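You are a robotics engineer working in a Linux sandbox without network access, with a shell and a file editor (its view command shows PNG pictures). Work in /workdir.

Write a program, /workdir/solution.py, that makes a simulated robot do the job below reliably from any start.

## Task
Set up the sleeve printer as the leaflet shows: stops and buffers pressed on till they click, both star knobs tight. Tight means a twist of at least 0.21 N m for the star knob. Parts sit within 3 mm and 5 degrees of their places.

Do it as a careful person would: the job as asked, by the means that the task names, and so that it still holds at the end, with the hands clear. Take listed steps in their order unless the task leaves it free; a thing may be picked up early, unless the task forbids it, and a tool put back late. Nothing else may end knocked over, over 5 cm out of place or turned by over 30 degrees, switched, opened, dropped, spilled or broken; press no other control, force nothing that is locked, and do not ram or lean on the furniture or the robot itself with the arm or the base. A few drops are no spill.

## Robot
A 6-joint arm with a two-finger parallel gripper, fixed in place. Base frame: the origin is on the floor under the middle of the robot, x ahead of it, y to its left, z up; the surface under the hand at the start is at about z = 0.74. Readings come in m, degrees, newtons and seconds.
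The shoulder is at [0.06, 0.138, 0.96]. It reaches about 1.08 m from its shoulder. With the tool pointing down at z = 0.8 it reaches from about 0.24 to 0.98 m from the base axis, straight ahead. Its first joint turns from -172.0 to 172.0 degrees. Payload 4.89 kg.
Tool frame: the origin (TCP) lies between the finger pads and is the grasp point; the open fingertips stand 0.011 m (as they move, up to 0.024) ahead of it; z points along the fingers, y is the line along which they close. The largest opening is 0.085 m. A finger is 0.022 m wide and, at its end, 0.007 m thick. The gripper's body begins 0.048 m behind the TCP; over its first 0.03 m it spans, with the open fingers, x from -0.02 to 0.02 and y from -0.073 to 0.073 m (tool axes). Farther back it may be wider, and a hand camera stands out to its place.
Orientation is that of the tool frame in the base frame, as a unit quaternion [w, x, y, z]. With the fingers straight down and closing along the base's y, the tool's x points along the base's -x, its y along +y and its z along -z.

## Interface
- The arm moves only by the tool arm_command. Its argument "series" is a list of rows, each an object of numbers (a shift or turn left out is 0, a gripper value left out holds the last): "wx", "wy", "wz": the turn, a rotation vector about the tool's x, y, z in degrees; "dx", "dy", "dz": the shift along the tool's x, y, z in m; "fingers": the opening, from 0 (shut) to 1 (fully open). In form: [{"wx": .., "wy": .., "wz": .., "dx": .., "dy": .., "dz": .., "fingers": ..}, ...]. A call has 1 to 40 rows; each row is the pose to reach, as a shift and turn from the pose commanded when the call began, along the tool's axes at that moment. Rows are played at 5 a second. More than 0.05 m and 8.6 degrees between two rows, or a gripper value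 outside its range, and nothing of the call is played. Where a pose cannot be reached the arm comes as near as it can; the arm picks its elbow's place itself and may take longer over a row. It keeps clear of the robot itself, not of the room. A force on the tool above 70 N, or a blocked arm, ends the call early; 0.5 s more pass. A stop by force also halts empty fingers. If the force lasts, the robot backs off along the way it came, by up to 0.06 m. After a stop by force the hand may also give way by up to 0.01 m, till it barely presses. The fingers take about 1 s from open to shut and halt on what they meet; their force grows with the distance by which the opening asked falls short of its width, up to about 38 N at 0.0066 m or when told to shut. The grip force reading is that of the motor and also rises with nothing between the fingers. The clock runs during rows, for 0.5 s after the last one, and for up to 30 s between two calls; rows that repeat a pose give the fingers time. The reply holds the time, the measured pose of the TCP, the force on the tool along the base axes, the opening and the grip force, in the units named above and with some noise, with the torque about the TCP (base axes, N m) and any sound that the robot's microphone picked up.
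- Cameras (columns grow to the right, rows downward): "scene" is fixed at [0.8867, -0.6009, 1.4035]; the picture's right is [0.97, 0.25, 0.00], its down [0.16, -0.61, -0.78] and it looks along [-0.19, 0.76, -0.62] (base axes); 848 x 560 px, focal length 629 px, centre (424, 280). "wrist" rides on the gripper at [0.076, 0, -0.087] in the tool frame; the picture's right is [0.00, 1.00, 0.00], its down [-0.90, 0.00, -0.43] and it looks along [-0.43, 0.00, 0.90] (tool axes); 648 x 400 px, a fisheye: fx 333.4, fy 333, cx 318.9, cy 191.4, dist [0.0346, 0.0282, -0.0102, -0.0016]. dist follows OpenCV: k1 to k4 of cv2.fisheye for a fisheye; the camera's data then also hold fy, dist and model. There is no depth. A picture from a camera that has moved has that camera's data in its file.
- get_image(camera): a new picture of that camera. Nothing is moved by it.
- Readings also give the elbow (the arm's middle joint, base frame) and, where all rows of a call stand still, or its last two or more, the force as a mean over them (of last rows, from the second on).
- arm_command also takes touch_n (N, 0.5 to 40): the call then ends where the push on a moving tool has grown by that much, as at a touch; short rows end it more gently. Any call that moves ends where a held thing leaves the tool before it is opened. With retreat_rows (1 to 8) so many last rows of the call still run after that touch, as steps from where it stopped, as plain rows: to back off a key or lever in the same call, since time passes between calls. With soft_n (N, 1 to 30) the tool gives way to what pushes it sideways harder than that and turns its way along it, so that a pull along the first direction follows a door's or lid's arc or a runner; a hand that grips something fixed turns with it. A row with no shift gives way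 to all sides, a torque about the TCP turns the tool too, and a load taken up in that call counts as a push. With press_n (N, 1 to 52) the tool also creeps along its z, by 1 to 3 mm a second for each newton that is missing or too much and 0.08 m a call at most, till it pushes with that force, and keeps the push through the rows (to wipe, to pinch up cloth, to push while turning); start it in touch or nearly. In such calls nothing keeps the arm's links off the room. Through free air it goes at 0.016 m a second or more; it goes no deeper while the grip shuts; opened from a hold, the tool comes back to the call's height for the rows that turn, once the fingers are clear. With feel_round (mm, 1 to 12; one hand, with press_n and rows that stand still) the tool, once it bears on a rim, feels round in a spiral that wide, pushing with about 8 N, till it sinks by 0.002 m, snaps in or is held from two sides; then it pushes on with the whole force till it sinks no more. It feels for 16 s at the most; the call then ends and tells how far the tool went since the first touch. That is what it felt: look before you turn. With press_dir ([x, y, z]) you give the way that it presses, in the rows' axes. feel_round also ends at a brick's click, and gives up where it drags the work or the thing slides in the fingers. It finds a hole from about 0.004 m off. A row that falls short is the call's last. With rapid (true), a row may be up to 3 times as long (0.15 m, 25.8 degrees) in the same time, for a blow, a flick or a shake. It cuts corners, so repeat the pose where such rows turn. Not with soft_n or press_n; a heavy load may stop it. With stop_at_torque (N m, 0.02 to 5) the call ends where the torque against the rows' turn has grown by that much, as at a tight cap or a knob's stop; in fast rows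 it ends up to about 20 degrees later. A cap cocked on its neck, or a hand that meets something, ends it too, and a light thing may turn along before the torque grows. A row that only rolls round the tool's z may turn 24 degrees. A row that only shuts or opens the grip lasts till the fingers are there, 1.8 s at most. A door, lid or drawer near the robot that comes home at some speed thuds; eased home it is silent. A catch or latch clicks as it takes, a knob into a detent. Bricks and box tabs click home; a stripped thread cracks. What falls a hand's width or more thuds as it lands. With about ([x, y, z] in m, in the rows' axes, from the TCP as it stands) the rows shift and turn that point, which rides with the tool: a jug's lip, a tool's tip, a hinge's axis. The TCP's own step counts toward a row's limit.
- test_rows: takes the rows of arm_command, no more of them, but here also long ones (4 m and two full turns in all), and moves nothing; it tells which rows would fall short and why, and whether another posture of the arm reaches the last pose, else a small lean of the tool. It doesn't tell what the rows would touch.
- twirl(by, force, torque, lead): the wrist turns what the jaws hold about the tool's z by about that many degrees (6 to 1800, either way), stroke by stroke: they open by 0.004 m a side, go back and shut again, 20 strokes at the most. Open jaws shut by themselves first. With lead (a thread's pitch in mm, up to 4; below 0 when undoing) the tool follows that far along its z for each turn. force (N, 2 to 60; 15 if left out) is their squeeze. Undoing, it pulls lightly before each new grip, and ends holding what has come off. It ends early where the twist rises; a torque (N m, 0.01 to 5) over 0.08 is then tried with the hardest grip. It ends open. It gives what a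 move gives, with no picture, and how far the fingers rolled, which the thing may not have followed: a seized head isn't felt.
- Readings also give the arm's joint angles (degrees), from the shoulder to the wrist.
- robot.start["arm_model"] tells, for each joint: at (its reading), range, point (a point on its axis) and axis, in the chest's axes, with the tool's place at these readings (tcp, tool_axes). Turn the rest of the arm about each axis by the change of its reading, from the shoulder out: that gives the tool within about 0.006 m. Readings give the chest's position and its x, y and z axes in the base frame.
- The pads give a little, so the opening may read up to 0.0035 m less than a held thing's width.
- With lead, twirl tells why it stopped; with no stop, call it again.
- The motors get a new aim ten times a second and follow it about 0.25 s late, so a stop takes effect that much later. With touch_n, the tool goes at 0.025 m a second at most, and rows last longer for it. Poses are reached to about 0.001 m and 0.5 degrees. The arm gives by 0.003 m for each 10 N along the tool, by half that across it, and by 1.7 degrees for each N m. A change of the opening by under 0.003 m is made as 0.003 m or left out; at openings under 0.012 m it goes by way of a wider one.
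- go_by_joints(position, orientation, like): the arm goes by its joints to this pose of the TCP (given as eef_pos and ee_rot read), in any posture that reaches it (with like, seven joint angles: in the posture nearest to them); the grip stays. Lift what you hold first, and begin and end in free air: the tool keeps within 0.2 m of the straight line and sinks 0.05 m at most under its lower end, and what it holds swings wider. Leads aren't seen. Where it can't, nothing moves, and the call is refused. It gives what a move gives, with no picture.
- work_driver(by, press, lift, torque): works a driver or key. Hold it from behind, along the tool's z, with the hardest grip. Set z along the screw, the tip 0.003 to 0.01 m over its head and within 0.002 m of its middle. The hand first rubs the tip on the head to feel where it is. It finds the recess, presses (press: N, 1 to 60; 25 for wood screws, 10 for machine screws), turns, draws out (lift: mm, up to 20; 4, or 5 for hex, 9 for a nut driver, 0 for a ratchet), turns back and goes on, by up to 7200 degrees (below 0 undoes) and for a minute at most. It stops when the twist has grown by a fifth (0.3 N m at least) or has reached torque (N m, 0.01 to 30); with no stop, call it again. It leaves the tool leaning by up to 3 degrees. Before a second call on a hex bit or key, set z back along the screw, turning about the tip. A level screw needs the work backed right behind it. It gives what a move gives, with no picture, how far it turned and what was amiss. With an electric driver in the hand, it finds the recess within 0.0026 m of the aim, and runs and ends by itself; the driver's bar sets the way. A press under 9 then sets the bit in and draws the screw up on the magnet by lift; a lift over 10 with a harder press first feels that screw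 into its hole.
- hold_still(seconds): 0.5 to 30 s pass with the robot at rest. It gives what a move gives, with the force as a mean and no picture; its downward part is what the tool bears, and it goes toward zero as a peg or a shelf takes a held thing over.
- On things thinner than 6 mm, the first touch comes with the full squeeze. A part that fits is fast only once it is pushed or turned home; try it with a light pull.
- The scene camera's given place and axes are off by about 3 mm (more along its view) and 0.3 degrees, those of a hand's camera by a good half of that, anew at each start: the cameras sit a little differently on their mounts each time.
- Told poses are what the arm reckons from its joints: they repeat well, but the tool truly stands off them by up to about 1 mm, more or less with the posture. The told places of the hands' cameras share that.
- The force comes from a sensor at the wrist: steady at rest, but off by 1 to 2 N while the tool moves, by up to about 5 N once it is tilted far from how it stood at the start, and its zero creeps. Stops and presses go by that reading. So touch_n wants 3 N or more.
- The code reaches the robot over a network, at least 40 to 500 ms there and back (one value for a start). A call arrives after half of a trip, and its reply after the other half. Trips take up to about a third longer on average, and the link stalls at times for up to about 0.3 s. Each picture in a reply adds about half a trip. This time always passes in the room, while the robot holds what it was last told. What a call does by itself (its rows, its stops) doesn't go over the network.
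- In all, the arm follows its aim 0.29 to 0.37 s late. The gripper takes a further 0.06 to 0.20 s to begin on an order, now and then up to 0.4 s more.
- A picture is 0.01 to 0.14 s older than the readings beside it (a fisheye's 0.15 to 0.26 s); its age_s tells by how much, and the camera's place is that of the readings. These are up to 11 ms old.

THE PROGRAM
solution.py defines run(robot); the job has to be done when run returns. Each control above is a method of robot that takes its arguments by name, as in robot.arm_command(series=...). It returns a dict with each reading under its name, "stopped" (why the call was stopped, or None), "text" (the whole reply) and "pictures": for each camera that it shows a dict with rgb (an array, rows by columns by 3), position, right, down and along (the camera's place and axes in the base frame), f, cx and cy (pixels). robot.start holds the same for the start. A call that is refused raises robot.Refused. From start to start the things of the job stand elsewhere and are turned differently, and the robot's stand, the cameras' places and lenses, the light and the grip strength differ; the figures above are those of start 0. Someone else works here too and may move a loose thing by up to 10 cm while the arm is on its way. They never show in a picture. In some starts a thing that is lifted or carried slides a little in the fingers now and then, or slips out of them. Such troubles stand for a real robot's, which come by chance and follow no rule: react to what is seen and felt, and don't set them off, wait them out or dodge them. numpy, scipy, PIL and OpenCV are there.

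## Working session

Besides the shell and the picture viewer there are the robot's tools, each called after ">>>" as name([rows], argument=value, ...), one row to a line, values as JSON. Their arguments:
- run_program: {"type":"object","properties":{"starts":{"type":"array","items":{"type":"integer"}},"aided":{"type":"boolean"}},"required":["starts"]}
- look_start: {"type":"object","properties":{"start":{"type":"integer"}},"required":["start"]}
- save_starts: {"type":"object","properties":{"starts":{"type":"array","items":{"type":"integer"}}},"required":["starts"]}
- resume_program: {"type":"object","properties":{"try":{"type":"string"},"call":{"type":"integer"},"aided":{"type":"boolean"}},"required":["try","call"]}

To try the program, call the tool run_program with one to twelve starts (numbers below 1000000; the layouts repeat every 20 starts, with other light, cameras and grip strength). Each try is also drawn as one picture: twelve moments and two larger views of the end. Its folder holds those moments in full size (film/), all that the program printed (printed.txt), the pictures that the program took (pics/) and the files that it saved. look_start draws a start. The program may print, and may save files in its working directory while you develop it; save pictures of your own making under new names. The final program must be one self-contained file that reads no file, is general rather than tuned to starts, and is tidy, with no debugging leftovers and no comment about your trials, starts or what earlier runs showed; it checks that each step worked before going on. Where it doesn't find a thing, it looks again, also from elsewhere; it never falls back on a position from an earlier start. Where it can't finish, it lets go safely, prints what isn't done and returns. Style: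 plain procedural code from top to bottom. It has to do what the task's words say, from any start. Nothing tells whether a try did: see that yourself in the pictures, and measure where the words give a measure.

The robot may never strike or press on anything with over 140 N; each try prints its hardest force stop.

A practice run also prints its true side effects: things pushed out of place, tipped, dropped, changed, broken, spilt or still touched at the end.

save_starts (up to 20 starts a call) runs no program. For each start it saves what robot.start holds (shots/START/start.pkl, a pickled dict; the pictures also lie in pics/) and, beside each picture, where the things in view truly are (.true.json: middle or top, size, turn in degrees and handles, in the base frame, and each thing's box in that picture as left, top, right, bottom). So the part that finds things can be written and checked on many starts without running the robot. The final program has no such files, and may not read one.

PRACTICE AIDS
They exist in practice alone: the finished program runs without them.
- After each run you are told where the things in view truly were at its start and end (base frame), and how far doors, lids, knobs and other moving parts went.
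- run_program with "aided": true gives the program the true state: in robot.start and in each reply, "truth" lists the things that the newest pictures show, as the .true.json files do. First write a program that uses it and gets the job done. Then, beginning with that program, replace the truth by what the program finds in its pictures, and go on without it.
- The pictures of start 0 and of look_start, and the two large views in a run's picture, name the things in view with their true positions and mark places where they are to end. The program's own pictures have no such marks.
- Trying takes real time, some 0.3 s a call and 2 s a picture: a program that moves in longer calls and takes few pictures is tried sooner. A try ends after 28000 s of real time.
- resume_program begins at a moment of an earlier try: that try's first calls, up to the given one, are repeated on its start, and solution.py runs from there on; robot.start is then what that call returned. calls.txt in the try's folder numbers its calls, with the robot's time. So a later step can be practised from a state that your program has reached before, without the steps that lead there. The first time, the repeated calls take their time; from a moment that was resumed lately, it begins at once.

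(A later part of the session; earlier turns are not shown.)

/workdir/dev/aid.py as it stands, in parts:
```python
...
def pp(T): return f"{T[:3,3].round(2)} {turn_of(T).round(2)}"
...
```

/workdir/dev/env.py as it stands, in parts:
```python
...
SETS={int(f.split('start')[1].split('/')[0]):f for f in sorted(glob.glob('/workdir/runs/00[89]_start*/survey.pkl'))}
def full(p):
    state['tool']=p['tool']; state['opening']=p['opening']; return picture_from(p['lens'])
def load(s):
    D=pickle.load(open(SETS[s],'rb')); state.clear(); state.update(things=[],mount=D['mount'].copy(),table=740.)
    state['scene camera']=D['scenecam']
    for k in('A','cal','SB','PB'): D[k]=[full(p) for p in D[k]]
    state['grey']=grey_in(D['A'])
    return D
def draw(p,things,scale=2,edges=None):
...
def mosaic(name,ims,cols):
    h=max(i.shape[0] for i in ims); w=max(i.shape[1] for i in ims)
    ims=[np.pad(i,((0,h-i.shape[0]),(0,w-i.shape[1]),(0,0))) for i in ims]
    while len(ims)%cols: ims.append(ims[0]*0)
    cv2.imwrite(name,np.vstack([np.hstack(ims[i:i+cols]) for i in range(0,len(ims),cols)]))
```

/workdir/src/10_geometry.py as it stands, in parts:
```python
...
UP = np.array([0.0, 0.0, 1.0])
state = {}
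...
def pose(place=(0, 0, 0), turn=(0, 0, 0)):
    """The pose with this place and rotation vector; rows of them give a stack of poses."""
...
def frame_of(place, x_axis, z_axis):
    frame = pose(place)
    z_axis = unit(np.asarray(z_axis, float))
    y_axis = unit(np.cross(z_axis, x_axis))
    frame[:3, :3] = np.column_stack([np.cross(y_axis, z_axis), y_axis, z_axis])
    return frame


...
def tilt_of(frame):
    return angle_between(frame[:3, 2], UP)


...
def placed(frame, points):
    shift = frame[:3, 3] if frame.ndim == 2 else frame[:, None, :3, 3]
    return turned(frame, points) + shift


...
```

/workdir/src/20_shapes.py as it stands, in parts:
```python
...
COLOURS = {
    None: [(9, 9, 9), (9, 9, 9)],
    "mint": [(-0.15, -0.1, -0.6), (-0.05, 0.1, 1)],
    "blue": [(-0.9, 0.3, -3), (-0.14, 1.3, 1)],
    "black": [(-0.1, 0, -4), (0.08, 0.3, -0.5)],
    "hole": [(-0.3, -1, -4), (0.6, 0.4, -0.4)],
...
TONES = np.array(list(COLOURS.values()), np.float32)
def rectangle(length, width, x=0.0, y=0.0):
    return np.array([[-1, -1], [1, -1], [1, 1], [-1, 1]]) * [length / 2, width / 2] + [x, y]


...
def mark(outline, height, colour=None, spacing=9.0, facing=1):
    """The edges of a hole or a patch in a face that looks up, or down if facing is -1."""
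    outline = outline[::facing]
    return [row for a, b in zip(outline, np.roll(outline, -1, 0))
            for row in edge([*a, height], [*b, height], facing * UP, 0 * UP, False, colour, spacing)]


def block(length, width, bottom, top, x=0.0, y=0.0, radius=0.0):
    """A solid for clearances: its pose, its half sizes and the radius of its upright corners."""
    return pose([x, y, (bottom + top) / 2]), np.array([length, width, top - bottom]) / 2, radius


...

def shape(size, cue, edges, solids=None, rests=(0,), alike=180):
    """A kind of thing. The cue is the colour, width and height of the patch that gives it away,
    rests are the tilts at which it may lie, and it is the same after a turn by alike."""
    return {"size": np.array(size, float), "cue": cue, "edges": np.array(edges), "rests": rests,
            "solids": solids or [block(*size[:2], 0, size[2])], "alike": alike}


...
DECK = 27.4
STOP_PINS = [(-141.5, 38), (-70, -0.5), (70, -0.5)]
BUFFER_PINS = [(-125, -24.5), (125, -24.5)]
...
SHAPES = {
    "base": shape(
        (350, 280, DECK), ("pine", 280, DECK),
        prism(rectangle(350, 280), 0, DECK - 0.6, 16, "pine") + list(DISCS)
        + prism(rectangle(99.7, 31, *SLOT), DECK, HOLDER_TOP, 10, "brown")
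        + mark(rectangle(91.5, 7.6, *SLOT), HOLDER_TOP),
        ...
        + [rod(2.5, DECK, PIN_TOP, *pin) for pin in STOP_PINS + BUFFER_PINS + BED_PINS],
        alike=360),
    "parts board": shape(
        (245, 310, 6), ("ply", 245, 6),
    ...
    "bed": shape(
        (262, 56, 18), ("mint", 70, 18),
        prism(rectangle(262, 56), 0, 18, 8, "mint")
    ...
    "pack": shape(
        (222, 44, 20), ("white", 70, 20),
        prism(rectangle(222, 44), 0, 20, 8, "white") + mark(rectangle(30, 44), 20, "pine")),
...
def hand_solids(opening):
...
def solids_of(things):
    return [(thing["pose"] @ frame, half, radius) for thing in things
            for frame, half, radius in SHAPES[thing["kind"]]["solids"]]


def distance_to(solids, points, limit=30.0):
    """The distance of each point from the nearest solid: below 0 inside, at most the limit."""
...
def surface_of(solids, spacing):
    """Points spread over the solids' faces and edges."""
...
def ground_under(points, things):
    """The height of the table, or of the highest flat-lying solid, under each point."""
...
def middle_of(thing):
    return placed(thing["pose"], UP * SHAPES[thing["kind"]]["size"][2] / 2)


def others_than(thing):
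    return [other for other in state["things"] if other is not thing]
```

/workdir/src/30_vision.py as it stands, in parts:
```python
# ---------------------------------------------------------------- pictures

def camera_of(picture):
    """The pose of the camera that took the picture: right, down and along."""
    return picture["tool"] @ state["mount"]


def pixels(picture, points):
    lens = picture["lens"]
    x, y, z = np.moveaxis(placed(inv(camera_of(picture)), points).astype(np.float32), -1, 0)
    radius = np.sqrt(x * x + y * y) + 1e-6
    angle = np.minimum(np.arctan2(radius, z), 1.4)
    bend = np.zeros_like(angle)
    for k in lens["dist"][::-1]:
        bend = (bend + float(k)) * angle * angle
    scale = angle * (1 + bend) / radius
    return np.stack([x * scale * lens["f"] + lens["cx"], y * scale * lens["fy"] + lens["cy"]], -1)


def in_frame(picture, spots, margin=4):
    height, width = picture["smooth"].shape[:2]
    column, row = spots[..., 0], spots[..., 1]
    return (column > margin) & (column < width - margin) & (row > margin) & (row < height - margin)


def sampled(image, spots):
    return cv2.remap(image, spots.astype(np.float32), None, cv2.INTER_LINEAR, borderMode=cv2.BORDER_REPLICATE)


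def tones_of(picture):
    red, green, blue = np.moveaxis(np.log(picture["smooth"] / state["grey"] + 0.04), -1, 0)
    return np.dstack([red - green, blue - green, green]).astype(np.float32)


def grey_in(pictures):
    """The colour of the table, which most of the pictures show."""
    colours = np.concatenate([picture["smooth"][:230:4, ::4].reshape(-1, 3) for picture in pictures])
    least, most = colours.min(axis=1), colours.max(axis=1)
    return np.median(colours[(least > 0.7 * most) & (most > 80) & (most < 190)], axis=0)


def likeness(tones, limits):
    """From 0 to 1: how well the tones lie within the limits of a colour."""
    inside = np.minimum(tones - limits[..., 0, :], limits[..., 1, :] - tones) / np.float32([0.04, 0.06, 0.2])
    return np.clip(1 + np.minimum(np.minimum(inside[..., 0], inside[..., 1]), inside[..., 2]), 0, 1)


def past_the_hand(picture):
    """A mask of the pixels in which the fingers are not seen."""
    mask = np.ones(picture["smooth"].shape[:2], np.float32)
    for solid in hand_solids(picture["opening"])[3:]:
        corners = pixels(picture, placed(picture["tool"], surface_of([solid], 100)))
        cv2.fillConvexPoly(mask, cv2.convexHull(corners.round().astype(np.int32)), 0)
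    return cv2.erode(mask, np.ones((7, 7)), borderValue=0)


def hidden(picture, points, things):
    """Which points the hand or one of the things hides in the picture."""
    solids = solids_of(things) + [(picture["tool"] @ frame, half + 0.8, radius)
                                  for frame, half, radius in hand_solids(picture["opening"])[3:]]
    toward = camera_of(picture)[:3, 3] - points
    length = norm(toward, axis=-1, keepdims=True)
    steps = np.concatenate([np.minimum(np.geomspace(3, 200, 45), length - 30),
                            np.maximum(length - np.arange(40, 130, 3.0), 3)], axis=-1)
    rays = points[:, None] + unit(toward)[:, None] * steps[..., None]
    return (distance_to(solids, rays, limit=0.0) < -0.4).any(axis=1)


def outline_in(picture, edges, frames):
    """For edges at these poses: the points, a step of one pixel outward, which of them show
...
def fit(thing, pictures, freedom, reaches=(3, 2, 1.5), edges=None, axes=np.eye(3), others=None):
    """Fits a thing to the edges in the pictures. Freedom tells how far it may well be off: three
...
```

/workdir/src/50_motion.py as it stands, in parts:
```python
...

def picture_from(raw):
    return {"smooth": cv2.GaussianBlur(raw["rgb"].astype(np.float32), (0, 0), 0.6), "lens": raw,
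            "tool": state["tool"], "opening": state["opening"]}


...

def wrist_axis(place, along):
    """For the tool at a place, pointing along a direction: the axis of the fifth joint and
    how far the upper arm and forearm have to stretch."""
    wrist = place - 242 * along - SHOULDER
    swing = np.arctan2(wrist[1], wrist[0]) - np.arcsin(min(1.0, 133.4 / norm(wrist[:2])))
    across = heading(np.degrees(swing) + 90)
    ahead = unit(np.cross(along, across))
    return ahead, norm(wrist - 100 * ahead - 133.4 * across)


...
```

```bash
cd /workdir; python3 - <<'E'
s=open('src/20_shapes.py').read()
s=s.replace('''def shape(size, cue, edges, solids=None, rests=(0,), alike=180):
    """A kind of thing. The cue is the colour, width and height of the patch that gives it away,
    rests are the tilts at which it may lie, and it is the same after a turn by alike."""
    return {"size": np.array(size, float), "cue": cue, "edges": np.array(edges), "rests": rests,
            "solids": solids or [block(*size[:2], 0, size[2])], "alike": alike}
''','''def shape(size, cue, edges, solids=None, rests=(0,), alike=180, cues_at=((0, 0),)):
    """A kind of thing. The cue is the colour, width and height of the patch that gives it away,
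    rests are the tilts at which it may lie, and it is the same after a turn by alike."""
    return {"size": np.array(size, float), "cue": cue, "edges": np.array(edges), "rests": rests,
            "solids": solids or [block(*size[:2], 0, size[2])], "alike": alike, "cues_at": cues_at}
''')
s=s.replace('(350, 280, DECK), ("pine", 280, DECK),','(350, 280, DECK), ("blue", 14, DECK),').replace('''        alike=360),
    "parts board"''','''        alike=360, cues_at=STOP_PINS),
    "parts board"''')
s=s.replace('''STOP_PINS = [''','''BOARDS = ("parts board", "screen board")
FURNITURE = ("base", "leaflet", *BOARDS)
STOP_PINS = [''',1)
s=s.replace('("white", 70, 20)','("white", 120, 20)').replace('("mint", 70, 18)','("mint", 120, 18)')
open('src/20_shapes.py','w').write(s)
s=open('src/30_vision.py').read()
a=s.index('def past_the_hand'); b=s.index('def hidden')
s=s[:a]+'''def open_view(picture, things=()):
    """A mask of the pixels in which neither the fingers nor these things are seen."""
    mask = np.ones(picture["smooth"].shape[:2], np.float32)
    fingers = [(picture["tool"] @ frame, *rest) for frame, *rest in hand_solids(picture["opening"])[3:]]
    for solid in fingers + solids_of(things):
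        corners = pixels(picture, surface_of([solid], 100))
        cv2.fillConvexPoly(mask, cv2.convexHull(corners.round().astype(np.int32)), 0)
    return cv2.erode(mask, np.ones((7, 7)), borderValue=0)


'''+s[b:]
open('src/30_vision.py','w').write(s)
E
cat > src/40_search.py <<'E'
# ---------------------------------------------------------------- finding things

def cue_spots(kind, pictures):
    """Places on the table, the likeliest first, at which the pictures agree on a kind's cue."""
    colour, width, height = SHAPES[kind]["cue"]
    spacing = float(np.clip(width / 5, 2.5, 8))
    grid = np.moveaxis(np.mgrid[-150:1250:spacing, -600:1000:spacing, :1][..., 0], 0, -1)
    below = [thing for thing in state["things"] if thing["kind"] in ("base", "bed", "screen", *BOARDS)]
    grid[..., 2] = ground_under(grid, [] if kind in FURNITURE else below) + height
    votes, views = np.zeros((2, *grid.shape[:2]), np.float32)
    for picture in pictures:
        spots = pixels(picture, grid)
        weight = sampled(open_view(picture), spots) * (norm(grid - camera_of(picture)[:3, 3], axis=-1) < 650)
        votes += weight * sampled(likeness(tones_of(picture), np.float32(COLOURS[colour])), spots)
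        views += weight
    agreed = votes / (views + 0.5)
    near, wide = (cv2.GaussianBlur(agreed, (0, 0), width / spacing * share) for share in (0.3, 0.9))
    strength = near - wide
    if kind == "plate":
        strength -= 2 * np.maximum(wide - 0.25, 0)
    size = 2 * int(width / spacing / 2) + 1
    peaks = (strength == cv2.dilate(strength, np.ones((size, size)))) & (strength > 0.07)
    spots = grid[peaks][np.argsort(-strength[peaks])]
    taken = [thing for thing in state["things"] if kind not in FURNITURE or thing["kind"] in FURNITURE]
    return [spot for spot in spots if distance_to(solids_of(taken), spot[None])[0] > 1]


def best_views(pictures, spot, count):
    """The nearest pictures in which nothing tall hides the spot."""
    tall = [thing for thing in state["things"] if thing["kind"] in ("leaflet", "squeegee")]
    clear = [picture for picture in pictures if in_frame(picture, pixels(picture, spot[None]), 12)[0]
             and not hidden(picture, spot[None], tall)[0]]
    return sorted(clear, key=lambda picture: norm(camera_of(picture)[:3, 3] - spot))[:count]


def evidence(edges, frames, views, reach):
    """For each pose: how many of the edges show a contrast, and the right colour, within so
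    many pixels, less those that don't; and the share of its outline that has the colour."""
    limits = TONES[edges[:, 13].astype(int)]
    score, coloured, outlined = np.zeros((3, len(frames)))
    for picture, tones, mask in views:
        points, step, shown, outline = outline_in(picture, edges, frames)
        inner, outer = (pixels(picture, points + step * reach * side) for side in (-1, 1))
        weight = shown * sampled(mask, inner)
        inner, outer = sampled(tones, inner), sampled(tones, outer)
        contrast = np.minimum(np.abs(inner - outer) @ np.float32([3, 3, 3.5]), 1)
        outline = outline & (edges[:, 13] > 0)
        inner, outer = likeness(inner, limits) * outline, likeness(outer, limits) * outline
        score += (weight * (contrast - 0.55 + 0.8 * (inner - outer))).sum(axis=1)
        coloured += (weight * inner).sum(axis=1)
        outlined += (weight * outline).sum(axis=1)
    return score, coloured / np.maximum(outlined, 1)


def home_in(kind, frames, views, spread):
    """The pose that best suits the views: the best of the guesses are varied, ever less widely."""
    model, chance = SHAPES[kind], state["chance"]
    length, _, height = model["size"]
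    sway = kind not in FURNITURE
    frames, count = frames @ pose(UP * height / 2), max(len(frames), 250)
    for size in np.geomspace(spread, 0.4, int(np.log(spread / 0.4) / np.log(1.6)) + 2):
        frames = frames[np.arange(count) % len(frames)]
        noise = chance.normal(size=(count, 6)) * size * (np.arange(count) >= 20)[:, None]
        lift = min(1, 3 / size)
        tip = lift * (size < 8) * sway
        frames[:, :3, :3] = pose(turn=noise[:, 3:] * [tip, tip, 1] * 115 / length)[:, :3, :3] @ frames[:, :3, :3]
        frames[:, :3, 3] += noise[:, :3] * [1, 1, lift * (sway or 0.2)]
        edges = model["edges"][chance.permutation(len(model["edges"]))[:90 if size > 1.5 else 160]]
        score, _ = evidence(edges, frames @ pose(-UP * height / 2), views, max(1.3, size))
        frames, count = frames[np.argsort(-score)[:20]], 250
    return frames[0] @ pose(-UP * height / 2)


def judged(thing, views):
    """The thing fitted to the views, with the evidence for it."""
    freedom = (3, 3, 1, 0, 0, 2) if thing["kind"] in FURNITURE else (3, 3, 3, 6, 6, 6)
    thing = fit(thing, [view[0] for view in views], freedom)
    score, colour = evidence(SHAPES[thing["kind"]]["edges"], thing["pose"][None], views, 1.8)
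    return {**thing, "score": score[0], "colour": colour[0]}


def gap_below(thing):
    """How far the thing is from the table or the nearest other thing; below 0 if it cuts in."""
    points = placed(thing["pose"], surface_of(SHAPES[thing["kind"]]["solids"], 6))
    return min(distance_to(solids_of(others_than(thing)), points).min(), points[:, 2].min() - state["table"])


def identify(kind, spot, pictures):
    """The thing of this kind that would best explain a cue at the spot, or None."""
    model, chance = SHAPES[kind], state["chance"]
    length, _, height = model["size"]
    covers = [thing for thing in state["things"] if kind in BOARDS and thing["kind"] not in BOARDS]
    views = [(picture, tones_of(picture), open_view(picture, covers))
             for picture in best_views(pictures, spot, 6 if kind in FURNITURE else 4)]
    if len(views) < 2:
        return None
    count, spread = 1500 if length > 100 else 300, model["cue"][1] / 5
    guesses = []
    for rest in model["rests"]:
        cues = np.array(model["cues_at"])[chance.integers(len(model["cues_at"]), size=count)]
        cues = np.column_stack([cues, np.full(count, height / 2 if rest else model["cue"][2])])
        yaw, spin = UP * chance.uniform(0, 360, (2, count, 1))
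        frames = pose(spot, yaw) @ pose(turn=(rest, 0, 0)) @ pose(turn=spin * (model["alike"] < 180)) @ pose(-cues)
        guesses.append(judged({"kind": kind, "pose": home_in(kind, frames, views, spread)}, views))
    best = max(guesses, key=lambda guess: guess["score"])
    for turn in (90, 180, 270) if kind in BOARDS else (180,) * (kind == "screen"):
        frame = home_in(kind, best["pose"][None] @ pose(turn=UP * turn), views, 3 if turn == 180 else 20)
        guesses.append(judged({"kind": kind, "pose": frame}, views))
    return max(guesses, key=lambda guess: guess["score"])


E
sed -i "s/state.update(things=\[\],mount=D\['mount'\].copy(),table=740.)/state.update(things=[],mount=D['mount'].copy(),table=740.,chance=np.random.default_rng(0))/" dev/env.py
cat > dev/t5.py <<'E'
exec(open('/workdir/dev/env.py').read())
REF=pickle.load(open('dev/ref.pkl','rb'))
N={'base':1,'leaflet':1,'screen':1,'bed':1,'pack':1,'squeegee':1,'parts board':1,'screen board':1,'stop':3,'buffer':2,'knob':2,'plate':2}
rec=[]
for s in map(int,sys.argv[2:]):
    D=load(s)
    for k,n in N.items():
        pics=D['A'] if k=='base' else D['A']+D['cal']+D['PB']+D['SB'] if k in FURNITURE else D['A']+D['PB']+D['SB']
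        t0=time.time(); spots=cue_spots(k,pics); got=0; extra=0
        for i,sp in enumerate(spots[:14]):
            t=identify(k,sp,pics)
            if t is None: continue
            R=[r for r in REF[s] if r['kind']==k]; m=middle_of(t)
            r=min(R,key=lambda r:norm(middle_of(r)-m)) if R else None
            d=norm((middle_of(r)-m)[:2]) if r else 0
            dy=(np.degrees(np.arctan2(*(inv(r['pose'])@t['pose'])[[1,0],0]))+SHAPES[k]['alike']/2)%SHAPES[k]['alike']-SHAPES[k]['alike']/2 if r and r['tilt']<30 else 0
            dup=any(o['kind']==k and norm(middle_of(o)-m)<10 for o in state['things'])
            good=d<8 and abs(dy)<8 and got<n and not dup
            if k=='leaflet': good=t['share']>0.5 and not got
            if not dup: rec.append(dict(t,s=s,i=i,d=d,dy=dy,good=good,gap=gap_below(t),rt=r['tilt'] if r else 0))
            if good: state['things'].append(t); got+=1
            extra+=got==n
            if extra>2: break
        if got<n: print(s,k,'MISSING',len(spots))
pickle.dump(rec,open(sys.argv[1],'wb'))
E
cat > dev/t6.py <<'E'
exec(open('/workdir/dev/env.py').read())
R=pickle.load(open('v/r1.pkl','rb'))+pickle.load(open('v/r2.pkl','rb'))
for k in SHAPES:
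    for g in (True,False):
        r=[x for x in R if x['kind']==k and x['good']==g]
        if r:
            f=(lambda a:np.sort(a)[:3]) if g else (lambda a:np.sort(a)[-3:])
            print(f"{k:12s}",'good' if g else 'bad ',len(r),'share',f([x['share'] for x in r]),'col',f([x['colour'] for x in r]),'score',f([x['score']/max(x['count'],30) for x in r]),'sum',f([x['share']+x['score']/max(x['count'],30) for x in r]),*(('rank',max(x['i'] for x in r),'d',round(max(x['d'] for x in r),1),'gap',np.percentile([x['gap'] for x in r],[0,100])) if g else ()))
print([(x['s'],x['kind'],round(tilt_of(x['pose'])),x['rt']) for x in R if x['good'] and x['kind']!='leaflet' and abs(tilt_of(x['pose'])-x['rt'])>5])
E
export OMP_NUM_THREADS=1 OPENBLAS_NUM_THREADS=1; time (python3 dev/t5.py v/r1.pkl 0 1 2 4 5 8 9 10 & python3 dev/t5.py v/r2.pkl 11 12 14 15 16 17 18 27; wait); python3 dev/t6.py
```

```text
0 leaflet MISSING 4
0 screen board MISSING 2
1 screen board MISSING 2
5 leaflet MISSING 4
5 screen board MISSING 3
9 leaflet MISSING 3
9 screen board MISSING 4
10 screen board MISSING 1
10 stop MISSING 6
12 pack MISSING 8
14 leaflet MISSING 3
14 screen board MISSING 2
15 leaflet MISSING 4
15 screen board MISSING 2
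16 stop MISSING 6
16 plate MISSING 308
18 pack MISSING 7
27 leaflet MISSING 4
27 screen board MISSING 5
base         good 16 share [0.72 0.79 0.83] col [0.53 0.61 0.65] score [0.76 0.79 0.8 ] sum [1.59 1.63 1.7 ] rank 5 d 1.5 gap [-1.43  1.22]
base         bad  41 share [0.47 0.47 0.48] col [0.33 0.34 0.37] score [0.12 0.13 0.13] sum [0.55 0.58 0.6 ]
parts board  good 16 share [0.63 0.69 0.69] col [0.6  0.64 0.64] score [0.5  0.52 0.56] sum [1.15 1.3  1.35] rank 1 d 0.7 gap [-30.7  -1.5]
parts board  bad  23 share [0.53 0.55 0.62] col [0.83 0.86 0.9 ] score [0.34 0.37 0.37] sum [0.87 0.88 0.92]
screen board good 8 share [0.64 0.68 0.74] col [0.81 0.92 0.92] score [0.71 0.72 0.73] sum [1.35 1.41 1.47] rank 2 d 0.5 gap [-1.78 -0.58]
screen board bad  33 share [0.71 0.72 0.79] col [0.75 0.84 0.97] score [0.76 0.77 0.78] sum [1.34 1.47 1.57]
leaflet      good 10 share [0.52 0.52 0.54] col [0.17 0.49 0.63] score [0.01 0.18 0.25] sum [0.57 0.7  0.8 ] rank 1 d 0 gap [-36.46 -20.18]
leaflet      bad  31 share [0.5  0.55 0.63] col [0.73 0.85 0.89] score [0.31 0.4  0.62] sum [0.9  0.94 1.11]
bed          good 16 share [0.75 0.8  0.82] col [0.75 0.78 0.79] score [0.79 0.89 0.91] sum [1.66 1.67 1.7 ] rank 0 d 0.4 gap [-0.23  6.43]
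bed          bad  22 share [0.62 0.68 0.75] col [0.19 0.22 0.24] score [0.21 0.21 0.27] sum [0.79 0.81 0.83]
stop         good 45 share [0.77 0.78 0.8 ] col [0.61 0.65 0.66] score [0.77 0.81 0.82] sum [1.67 1.67 1.69] rank 2 d 5.7 gap [-2.99  2.73]
stop         bad  34 share [0.97 0.97 1.  ] col [0.37 0.39 0.39] score [0.9  0.99 1.03] sum [1.76 1.92 1.95]
buffer       good 32 share [0.7  0.71 0.74] col [0.18 0.26 0.27] score [0.53 0.6  0.61] sum [1.34 1.39 1.42] rank 1 d 2.0 gap [-1.25  2.6 ]
buffer       bad  32 share [0.52 0.62 0.74] col [0.99 1.   1.  ] score [0.39 0.39 0.45] sum [0.87 1.07 1.13]
screen       good 16 share [0.72 0.72 0.87] col [0.65 0.67 0.67] score [0.68 0.69 0.69] sum [1.42 1.44 1.57] rank 0 d 1.4 gap [-0.5   5.97]
screen       bad  14 share [0.48 0.53 0.53] col [0.27 0.28 0.3 ] score [0.1  0.11 0.14] sum [0.58 0.63 0.67]
plate        good 30 share [0.76 0.77 0.8 ] col [0.75 0.79 0.82] score [0.72 0.74 0.87] sum [1.56 1.64 1.73] rank 6 d 1.0 gap [-2.74  0.66]
plate        bad  48 share [0.56 0.57 0.57] col [0.77 0.87 0.92] score [0.49 0.5  0.83] sum [1.04 1.06 1.33]
knob         good 32 share [0.67 0.74 0.79] col [0.67 0.7  0.74] score [0.67 0.68 0.74] sum [1.34 1.53 1.59] rank 6 d 1.7 gap [-4.28  1.05]
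knob         bad  42 share [0.52 0.57 0.65] col [0.79 0.83 0.87] score [0.43 0.45 0.59] sum [0.98 1.01 1.01]
pack         good 14 share [0.83 0.84 0.85] col [0.4  0.4  0.41] score [0.56 0.58 0.58] sum [1.4  1.42 1.51] rank 7 d 1.8 gap [-30.8    5.72]
pack         bad  39 share [0.6  0.62 0.64] col [0.63 0.63 0.64] score [0.28 0.28 0.37] sum [0.85 0.86 0.96]
squeegee     good 16 share [0.79 0.8  0.8 ] col [0.97 1.   1.  ] score [0.87 0.87 0.9 ] sum [1.65 1.76 1.77] rank 1 d 0.6 gap [7.02 8.69]
squeegee     bad  39 share [0.63 0.65 0.79] col [0.49 0.5  0.51] score [0.46 0.47 0.58] sum [1.06 1.06 1.22]
[(4, 'knob', 8, 0), (9, 'buffer', 113, 66), (10, 'stop', 18, 0), (10, 'plate', 7, 0), (11, 'buffer', 94, 88), (11, 'plate', 10, 0), (14, 'plate', 9, 0), (14, 'plate', 7, 0), (15, 'plate', 11, 0), (16, 'buffer', 10, 0)]
real	3m44.645s
user	7m8.270s
sys	0m1.222s
```

```bash
cd /workdir; cat > dev/t7.py <<'E'
exec(open('/workdir/dev/env.py').read())
REF=pickle.load(open('dev/ref.pkl','rb'))
R=pickle.load(open('v/r1.pkl','rb'))+pickle.load(open('v/r2.pkl','rb'))
ims=[]
for s,k in [(10,'stop'),(16,'stop'),(16,'plate'),(12,'pack'),(18,'pack')]:
    D=load(s); pics=D['A']+D['PB']+D['SB']; order=list(dict.fromkeys(x['kind'] for x in R))
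    state['things']=[x for x in R if x['s']==s and x['good'] and x['kind']!=k and (k!='pack' or x['kind'] in('base','leaflet'))]
    spots=np.array(cue_spots(k,pics))
    for r in REF[s]:
        if r['kind']==k and not any(x['s']==s and x['good'] and x['kind']==k and norm(middle_of(x)-middle_of(r))<10 for x in R):
            m=middle_of(r); d=norm((spots-m)[:,:2],axis=1); i=d.argmin(); print(s,k,m,'rank',i,'d',d[i],spots[i],len(best_views(pics,m,9)))
            print([(x['i'],round(x['d']),round(x['share'],2)) for x in R if x['s']==s and x['kind']==k])
            t=identify(k,spots[i],pics)
            if t: print(pp(t['pose']),t['share'],t['score']/t['count'])
for s in (0,14,17):
    D=load(s); pics=D['A']+D['cal']+D['PB']+D['SB']
    L=max([x for x in R if x['s']==s and x['kind']=='leaflet'],key=lambda x:x['score']); print(s,pp(L['pose']),L['share'])
    for p in sorted(pics,key=lambda p:-outline_in(p,SHAPES['leaflet']['edges'],L['pose'])[2].sum())[:3]: ims.append(draw(p,[L],0.9))
mosaic('v/a.png',ims,3)
E
python3 dev/t7.py
```

```text
10 stop [793.16 -28.06 755.  ] rank 1 d 0.46256218936504123 [793.2  -27.6  756.84] 1
[(0, 0, np.float64(0.87)), (2, 6, np.float64(0.9)), (3, 172, np.float64(0.87)), (4, 297, np.float64(0.5)), (5, 378, np.float64(0.59))]
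16 stop [789.7  -66.68 755.  ] rank 1 d 0.5282711490507896 [789.6  -67.2  755.92] 1
[(0, 2, np.float64(0.97)), (3, 190, np.float64(0.9)), (4, 311, np.float64(0.52)), (5, 384, np.float64(0.68))]
16 stop [ 783.43 -111.22  755.  ] rank 2 d 1.3174108139446594 [ 782.4  -110.4   755.92] 1
[(0, 2, np.float64(0.97)), (3, 190, np.float64(0.9)), (4, 311, np.float64(0.52)), (5, 384, np.float64(0.68))]
16 plate [702.79 -99.96 748.93] rank 255 d 64.56763752879816 [ 640. -115.  749.] 0
[(1, 442, np.float64(0.39)), (2, 209, np.float64(0.39)), (3, 215, np.float64(0.47)), (4, 883, np.float64(0.57)), (8, 230, np.float64(0.48)), (9, 906, np.float64(0.49)), (11, 277, np.float64(0.46))]
[ 626.73 -116.89  733.02] [-16.72   9.43 -44.66] 0.3303964757709251 -0.2247785408591384
16 plate [846.95 -50.13 750.  ] rank 0 d 0.5620410442285237 [847.5  -50.   753.92] 1
[(1, 442, np.float64(0.39)), (2, 209, np.float64(0.39)), (3, 215, np.float64(0.47)), (4, 883, np.float64(0.57)), (8, 230, np.float64(0.48)), (9, 906, np.float64(0.49)), (11, 277, np.float64(0.46))]
12 pack [ 937.58 -272.07  756.  ] rank 2 d 175.92985351222646 [ 938. -448.  760.] 0
[(0, 700, np.float64(0.49)), (1, 428, np.float64(0.46)), (3, 727, np.float64(0.38)), (4, 431, np.float64(0.59)), (5, 541, np.float64(0.54)), (6, 232, np.float64(0.41)), (7, 291, np.float64(0.6))]
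18 pack [944.23 -90.34 755.93] rank 6 d 226.42395359871432 [938. 136. 760.] 0
[(0, 458, np.float64(0.42)), (2, 452, np.float64(0.59)), (3, 467, np.float64(0.59)), (4, 360, np.float64(0.47)), (6, 250, np.float64(0.5))]
[814.21 122.55 744.53] [ -1.62  -1.53 -45.81] 0.5221238938053098 0.049718530480488916
0 [ 962.71 -133.14  872.87] [  30.93  -71.6  -116.84] 0.4946236559139785
14 [115.81 582.96 869.47] [ 59.65 -24.49 -39.97] 0.3761467889908257
17 [623.49 420.45 870.67] [ 58.79 -27.42 -44.74] 0.6347826086956522
```

View /workdir/v/a.png

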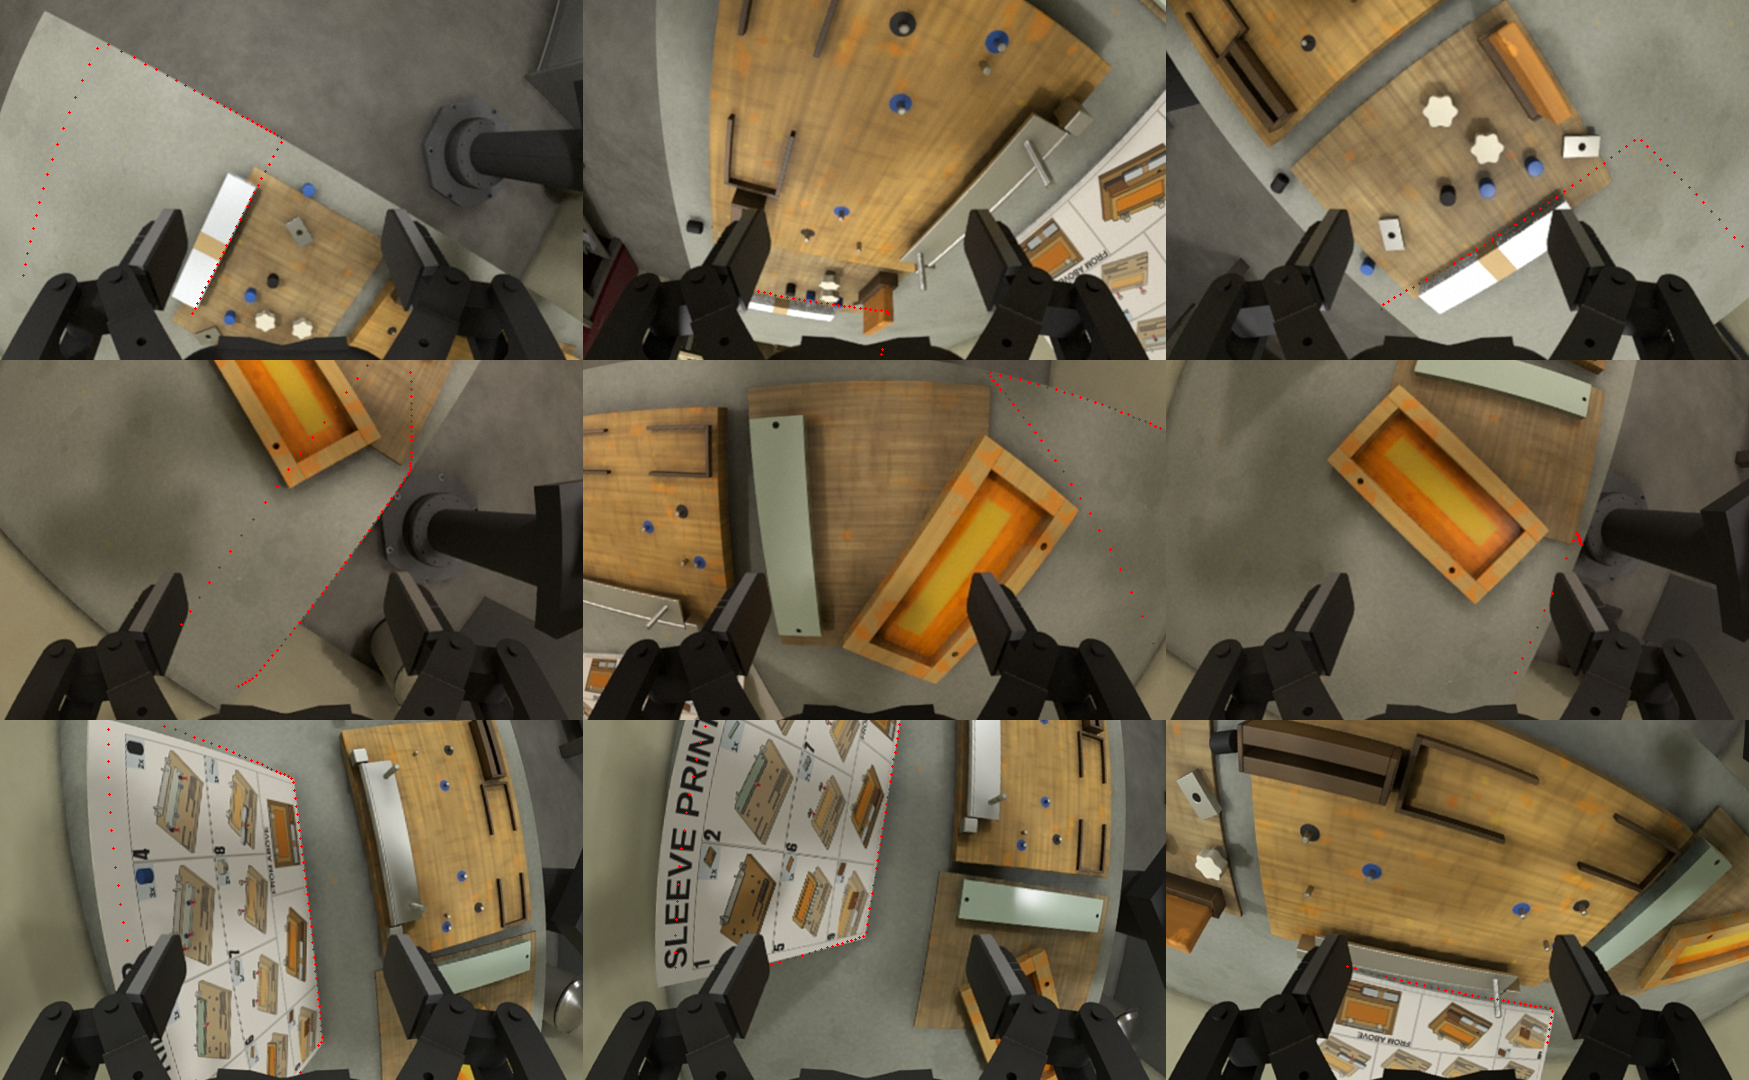

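```bash
cd /workdir; python3 - <<'E'
s=open('src/30_vision.py').read()
s=s.replace('''    return picture["tool"] @ state["mount"]
''','''    return picture["fixed at"] if "fixed at" in picture else picture["tool"] @ state["mount"]
''')
s=s.replace('''    for k in lens["dist"][::-1]:''','''    for k in lens.get("dist", PINHOLE)[::-1]:''').replace('y * scale * lens["fy"]','y * scale * lens.get("fy", lens["f"])')
s=s.replace('''# ---------------------------------------------------------------- pictures
''','''# ---------------------------------------------------------------- pictures

PINHOLE = (1 / 3, 2 / 15, 17 / 315, 62 / 2835)  # a plain lens, written as a fisheye's series

''')
s=s.replace('picture["smooth"] / state["grey"]','picture["smooth"] / picture.get("grey", state["grey"])')
s=s.replace('picture["smooth"][:230:4, ::4]','picture["smooth"][::4, ::4]')
open('src/30_vision.py','w').write(s)
s=open('src/50_motion.py').read()
a=s.index('def picture_from'); b=s.index('def wrist_axis')
s=s[:a]+'''def told_camera(raw):
    return frame_of(np.array(raw["position"]) * 1000, raw["right"], raw["along"])


def picture_from(raw, camera="wrist"):
    picture = {"smooth": cv2.GaussianBlur(raw["rgb"].astype(np.float32), (0, 0), 0.6), "lens": raw,
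               "tool": state["tool"], "opening": state["opening"]}
    if camera == "scene":
        picture.update({"fixed at": told_camera(raw), "grey": grey_in([picture])})
    return picture


def take_picture(camera="wrist"):
    return picture_from(state["robot"].get_image(camera=camera)["pictures"][camera], camera)


'''+s[b:]
open('src/50_motion.py','w').write(s)
s=open('dev/env.py').read().replace("    state['grey']=","    state['tool']=pose([0,0,2000.]); D['S']=picture_from(D['scene'],'scene')\n    state['grey']=")
open('dev/env.py','w').write(s)
E
cat > dev/t8.py <<'E'
exec(open('/workdir/dev/env.py').read())
print({tuple(pickle.load(open(f'shots/{s}/start.pkl','rb'))['pictures']['scene'].keys()) for s in range(20)})
D=load(17); pics=D['A']+D['cal']+D['PB']+D['SB']
best=None
for lean in (55,57,59,60,61,63):
    L=265/np.sin(np.radians(lean)); SHAPES['leaflet']['edges']=np.array(mark(rectangle(420,L),2,'paper',12))
    T=pose([644,440,740],UP*-50)@pose([0,-96.5,0],[lean,0,0])@pose([0,L/2,-2])
    f=fit(dict(kind='leaflet',pose=T),pics+[D['S']],(8,8,1,0,0,2),(12,8,5,3,2)); print(lean,round(L),round(f['share'],2),pp(inv(T)@f['pose']))
    if best is None or f['share']>best[0]['share']: best=f,SHAPES['leaflet']['edges']
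f,SHAPES['leaflet']['edges']=best
mosaic('v/a.png',[draw(p,[f],1) for p in (D['S'],D['A'][3])],2)
for s in SETS:
    D=load(s); T=tones_of(D['S']); print(s,D['S']['grey'],end=' ')
E
python3 dev/t8.py
```

```text
{('position', 'right', 'down', 'along', 'f', 'cx', 'cy', 'age_s', 'rgb')}
55 324 0.6 [-1.84  4.05  3.67] [-0.   -0.1  -0.07]
57 316 0.65 [-1.75  4.25  3.66] [-0.   -0.07 -0.05]
59 309 0.73 [-0.51  4.48  3.78] [ 0.   -0.04 -0.02]
60 306 0.81 [-0.27  4.31  3.32] [ 0.   -0.05 -0.03]
61 303 0.73 [-0.46  4.57  2.99] [-0.   -0.07 -0.04]
63 297 0.68 [-0.36  4.48  2.87] [-0.   -0.09 -0.05]
0 [135.98 139.86 118.81] 1 [124.25 122.54  99.29] 10 [126.81 124.88 102.41] 11 [130.77 133.39 113.04] 12 [129.91 130.82 110.19] 14 [116.59 122.61 106.74] 15 [138.93 147.23 131.71] 2 [148.17 146.97 125.73] 4 [130.67 120.69 102.89] 5 [124.67 128.86 114.13] 8 [119.88 125.67 108.34] 9 [121.88 121.23 100.62] 16 [136.18 142.04 125.14] 17 [150.16 144.99 115.62] 18 [125.58 133.11 118.98] 27 [127.11 125.89 107.2 ] 
```

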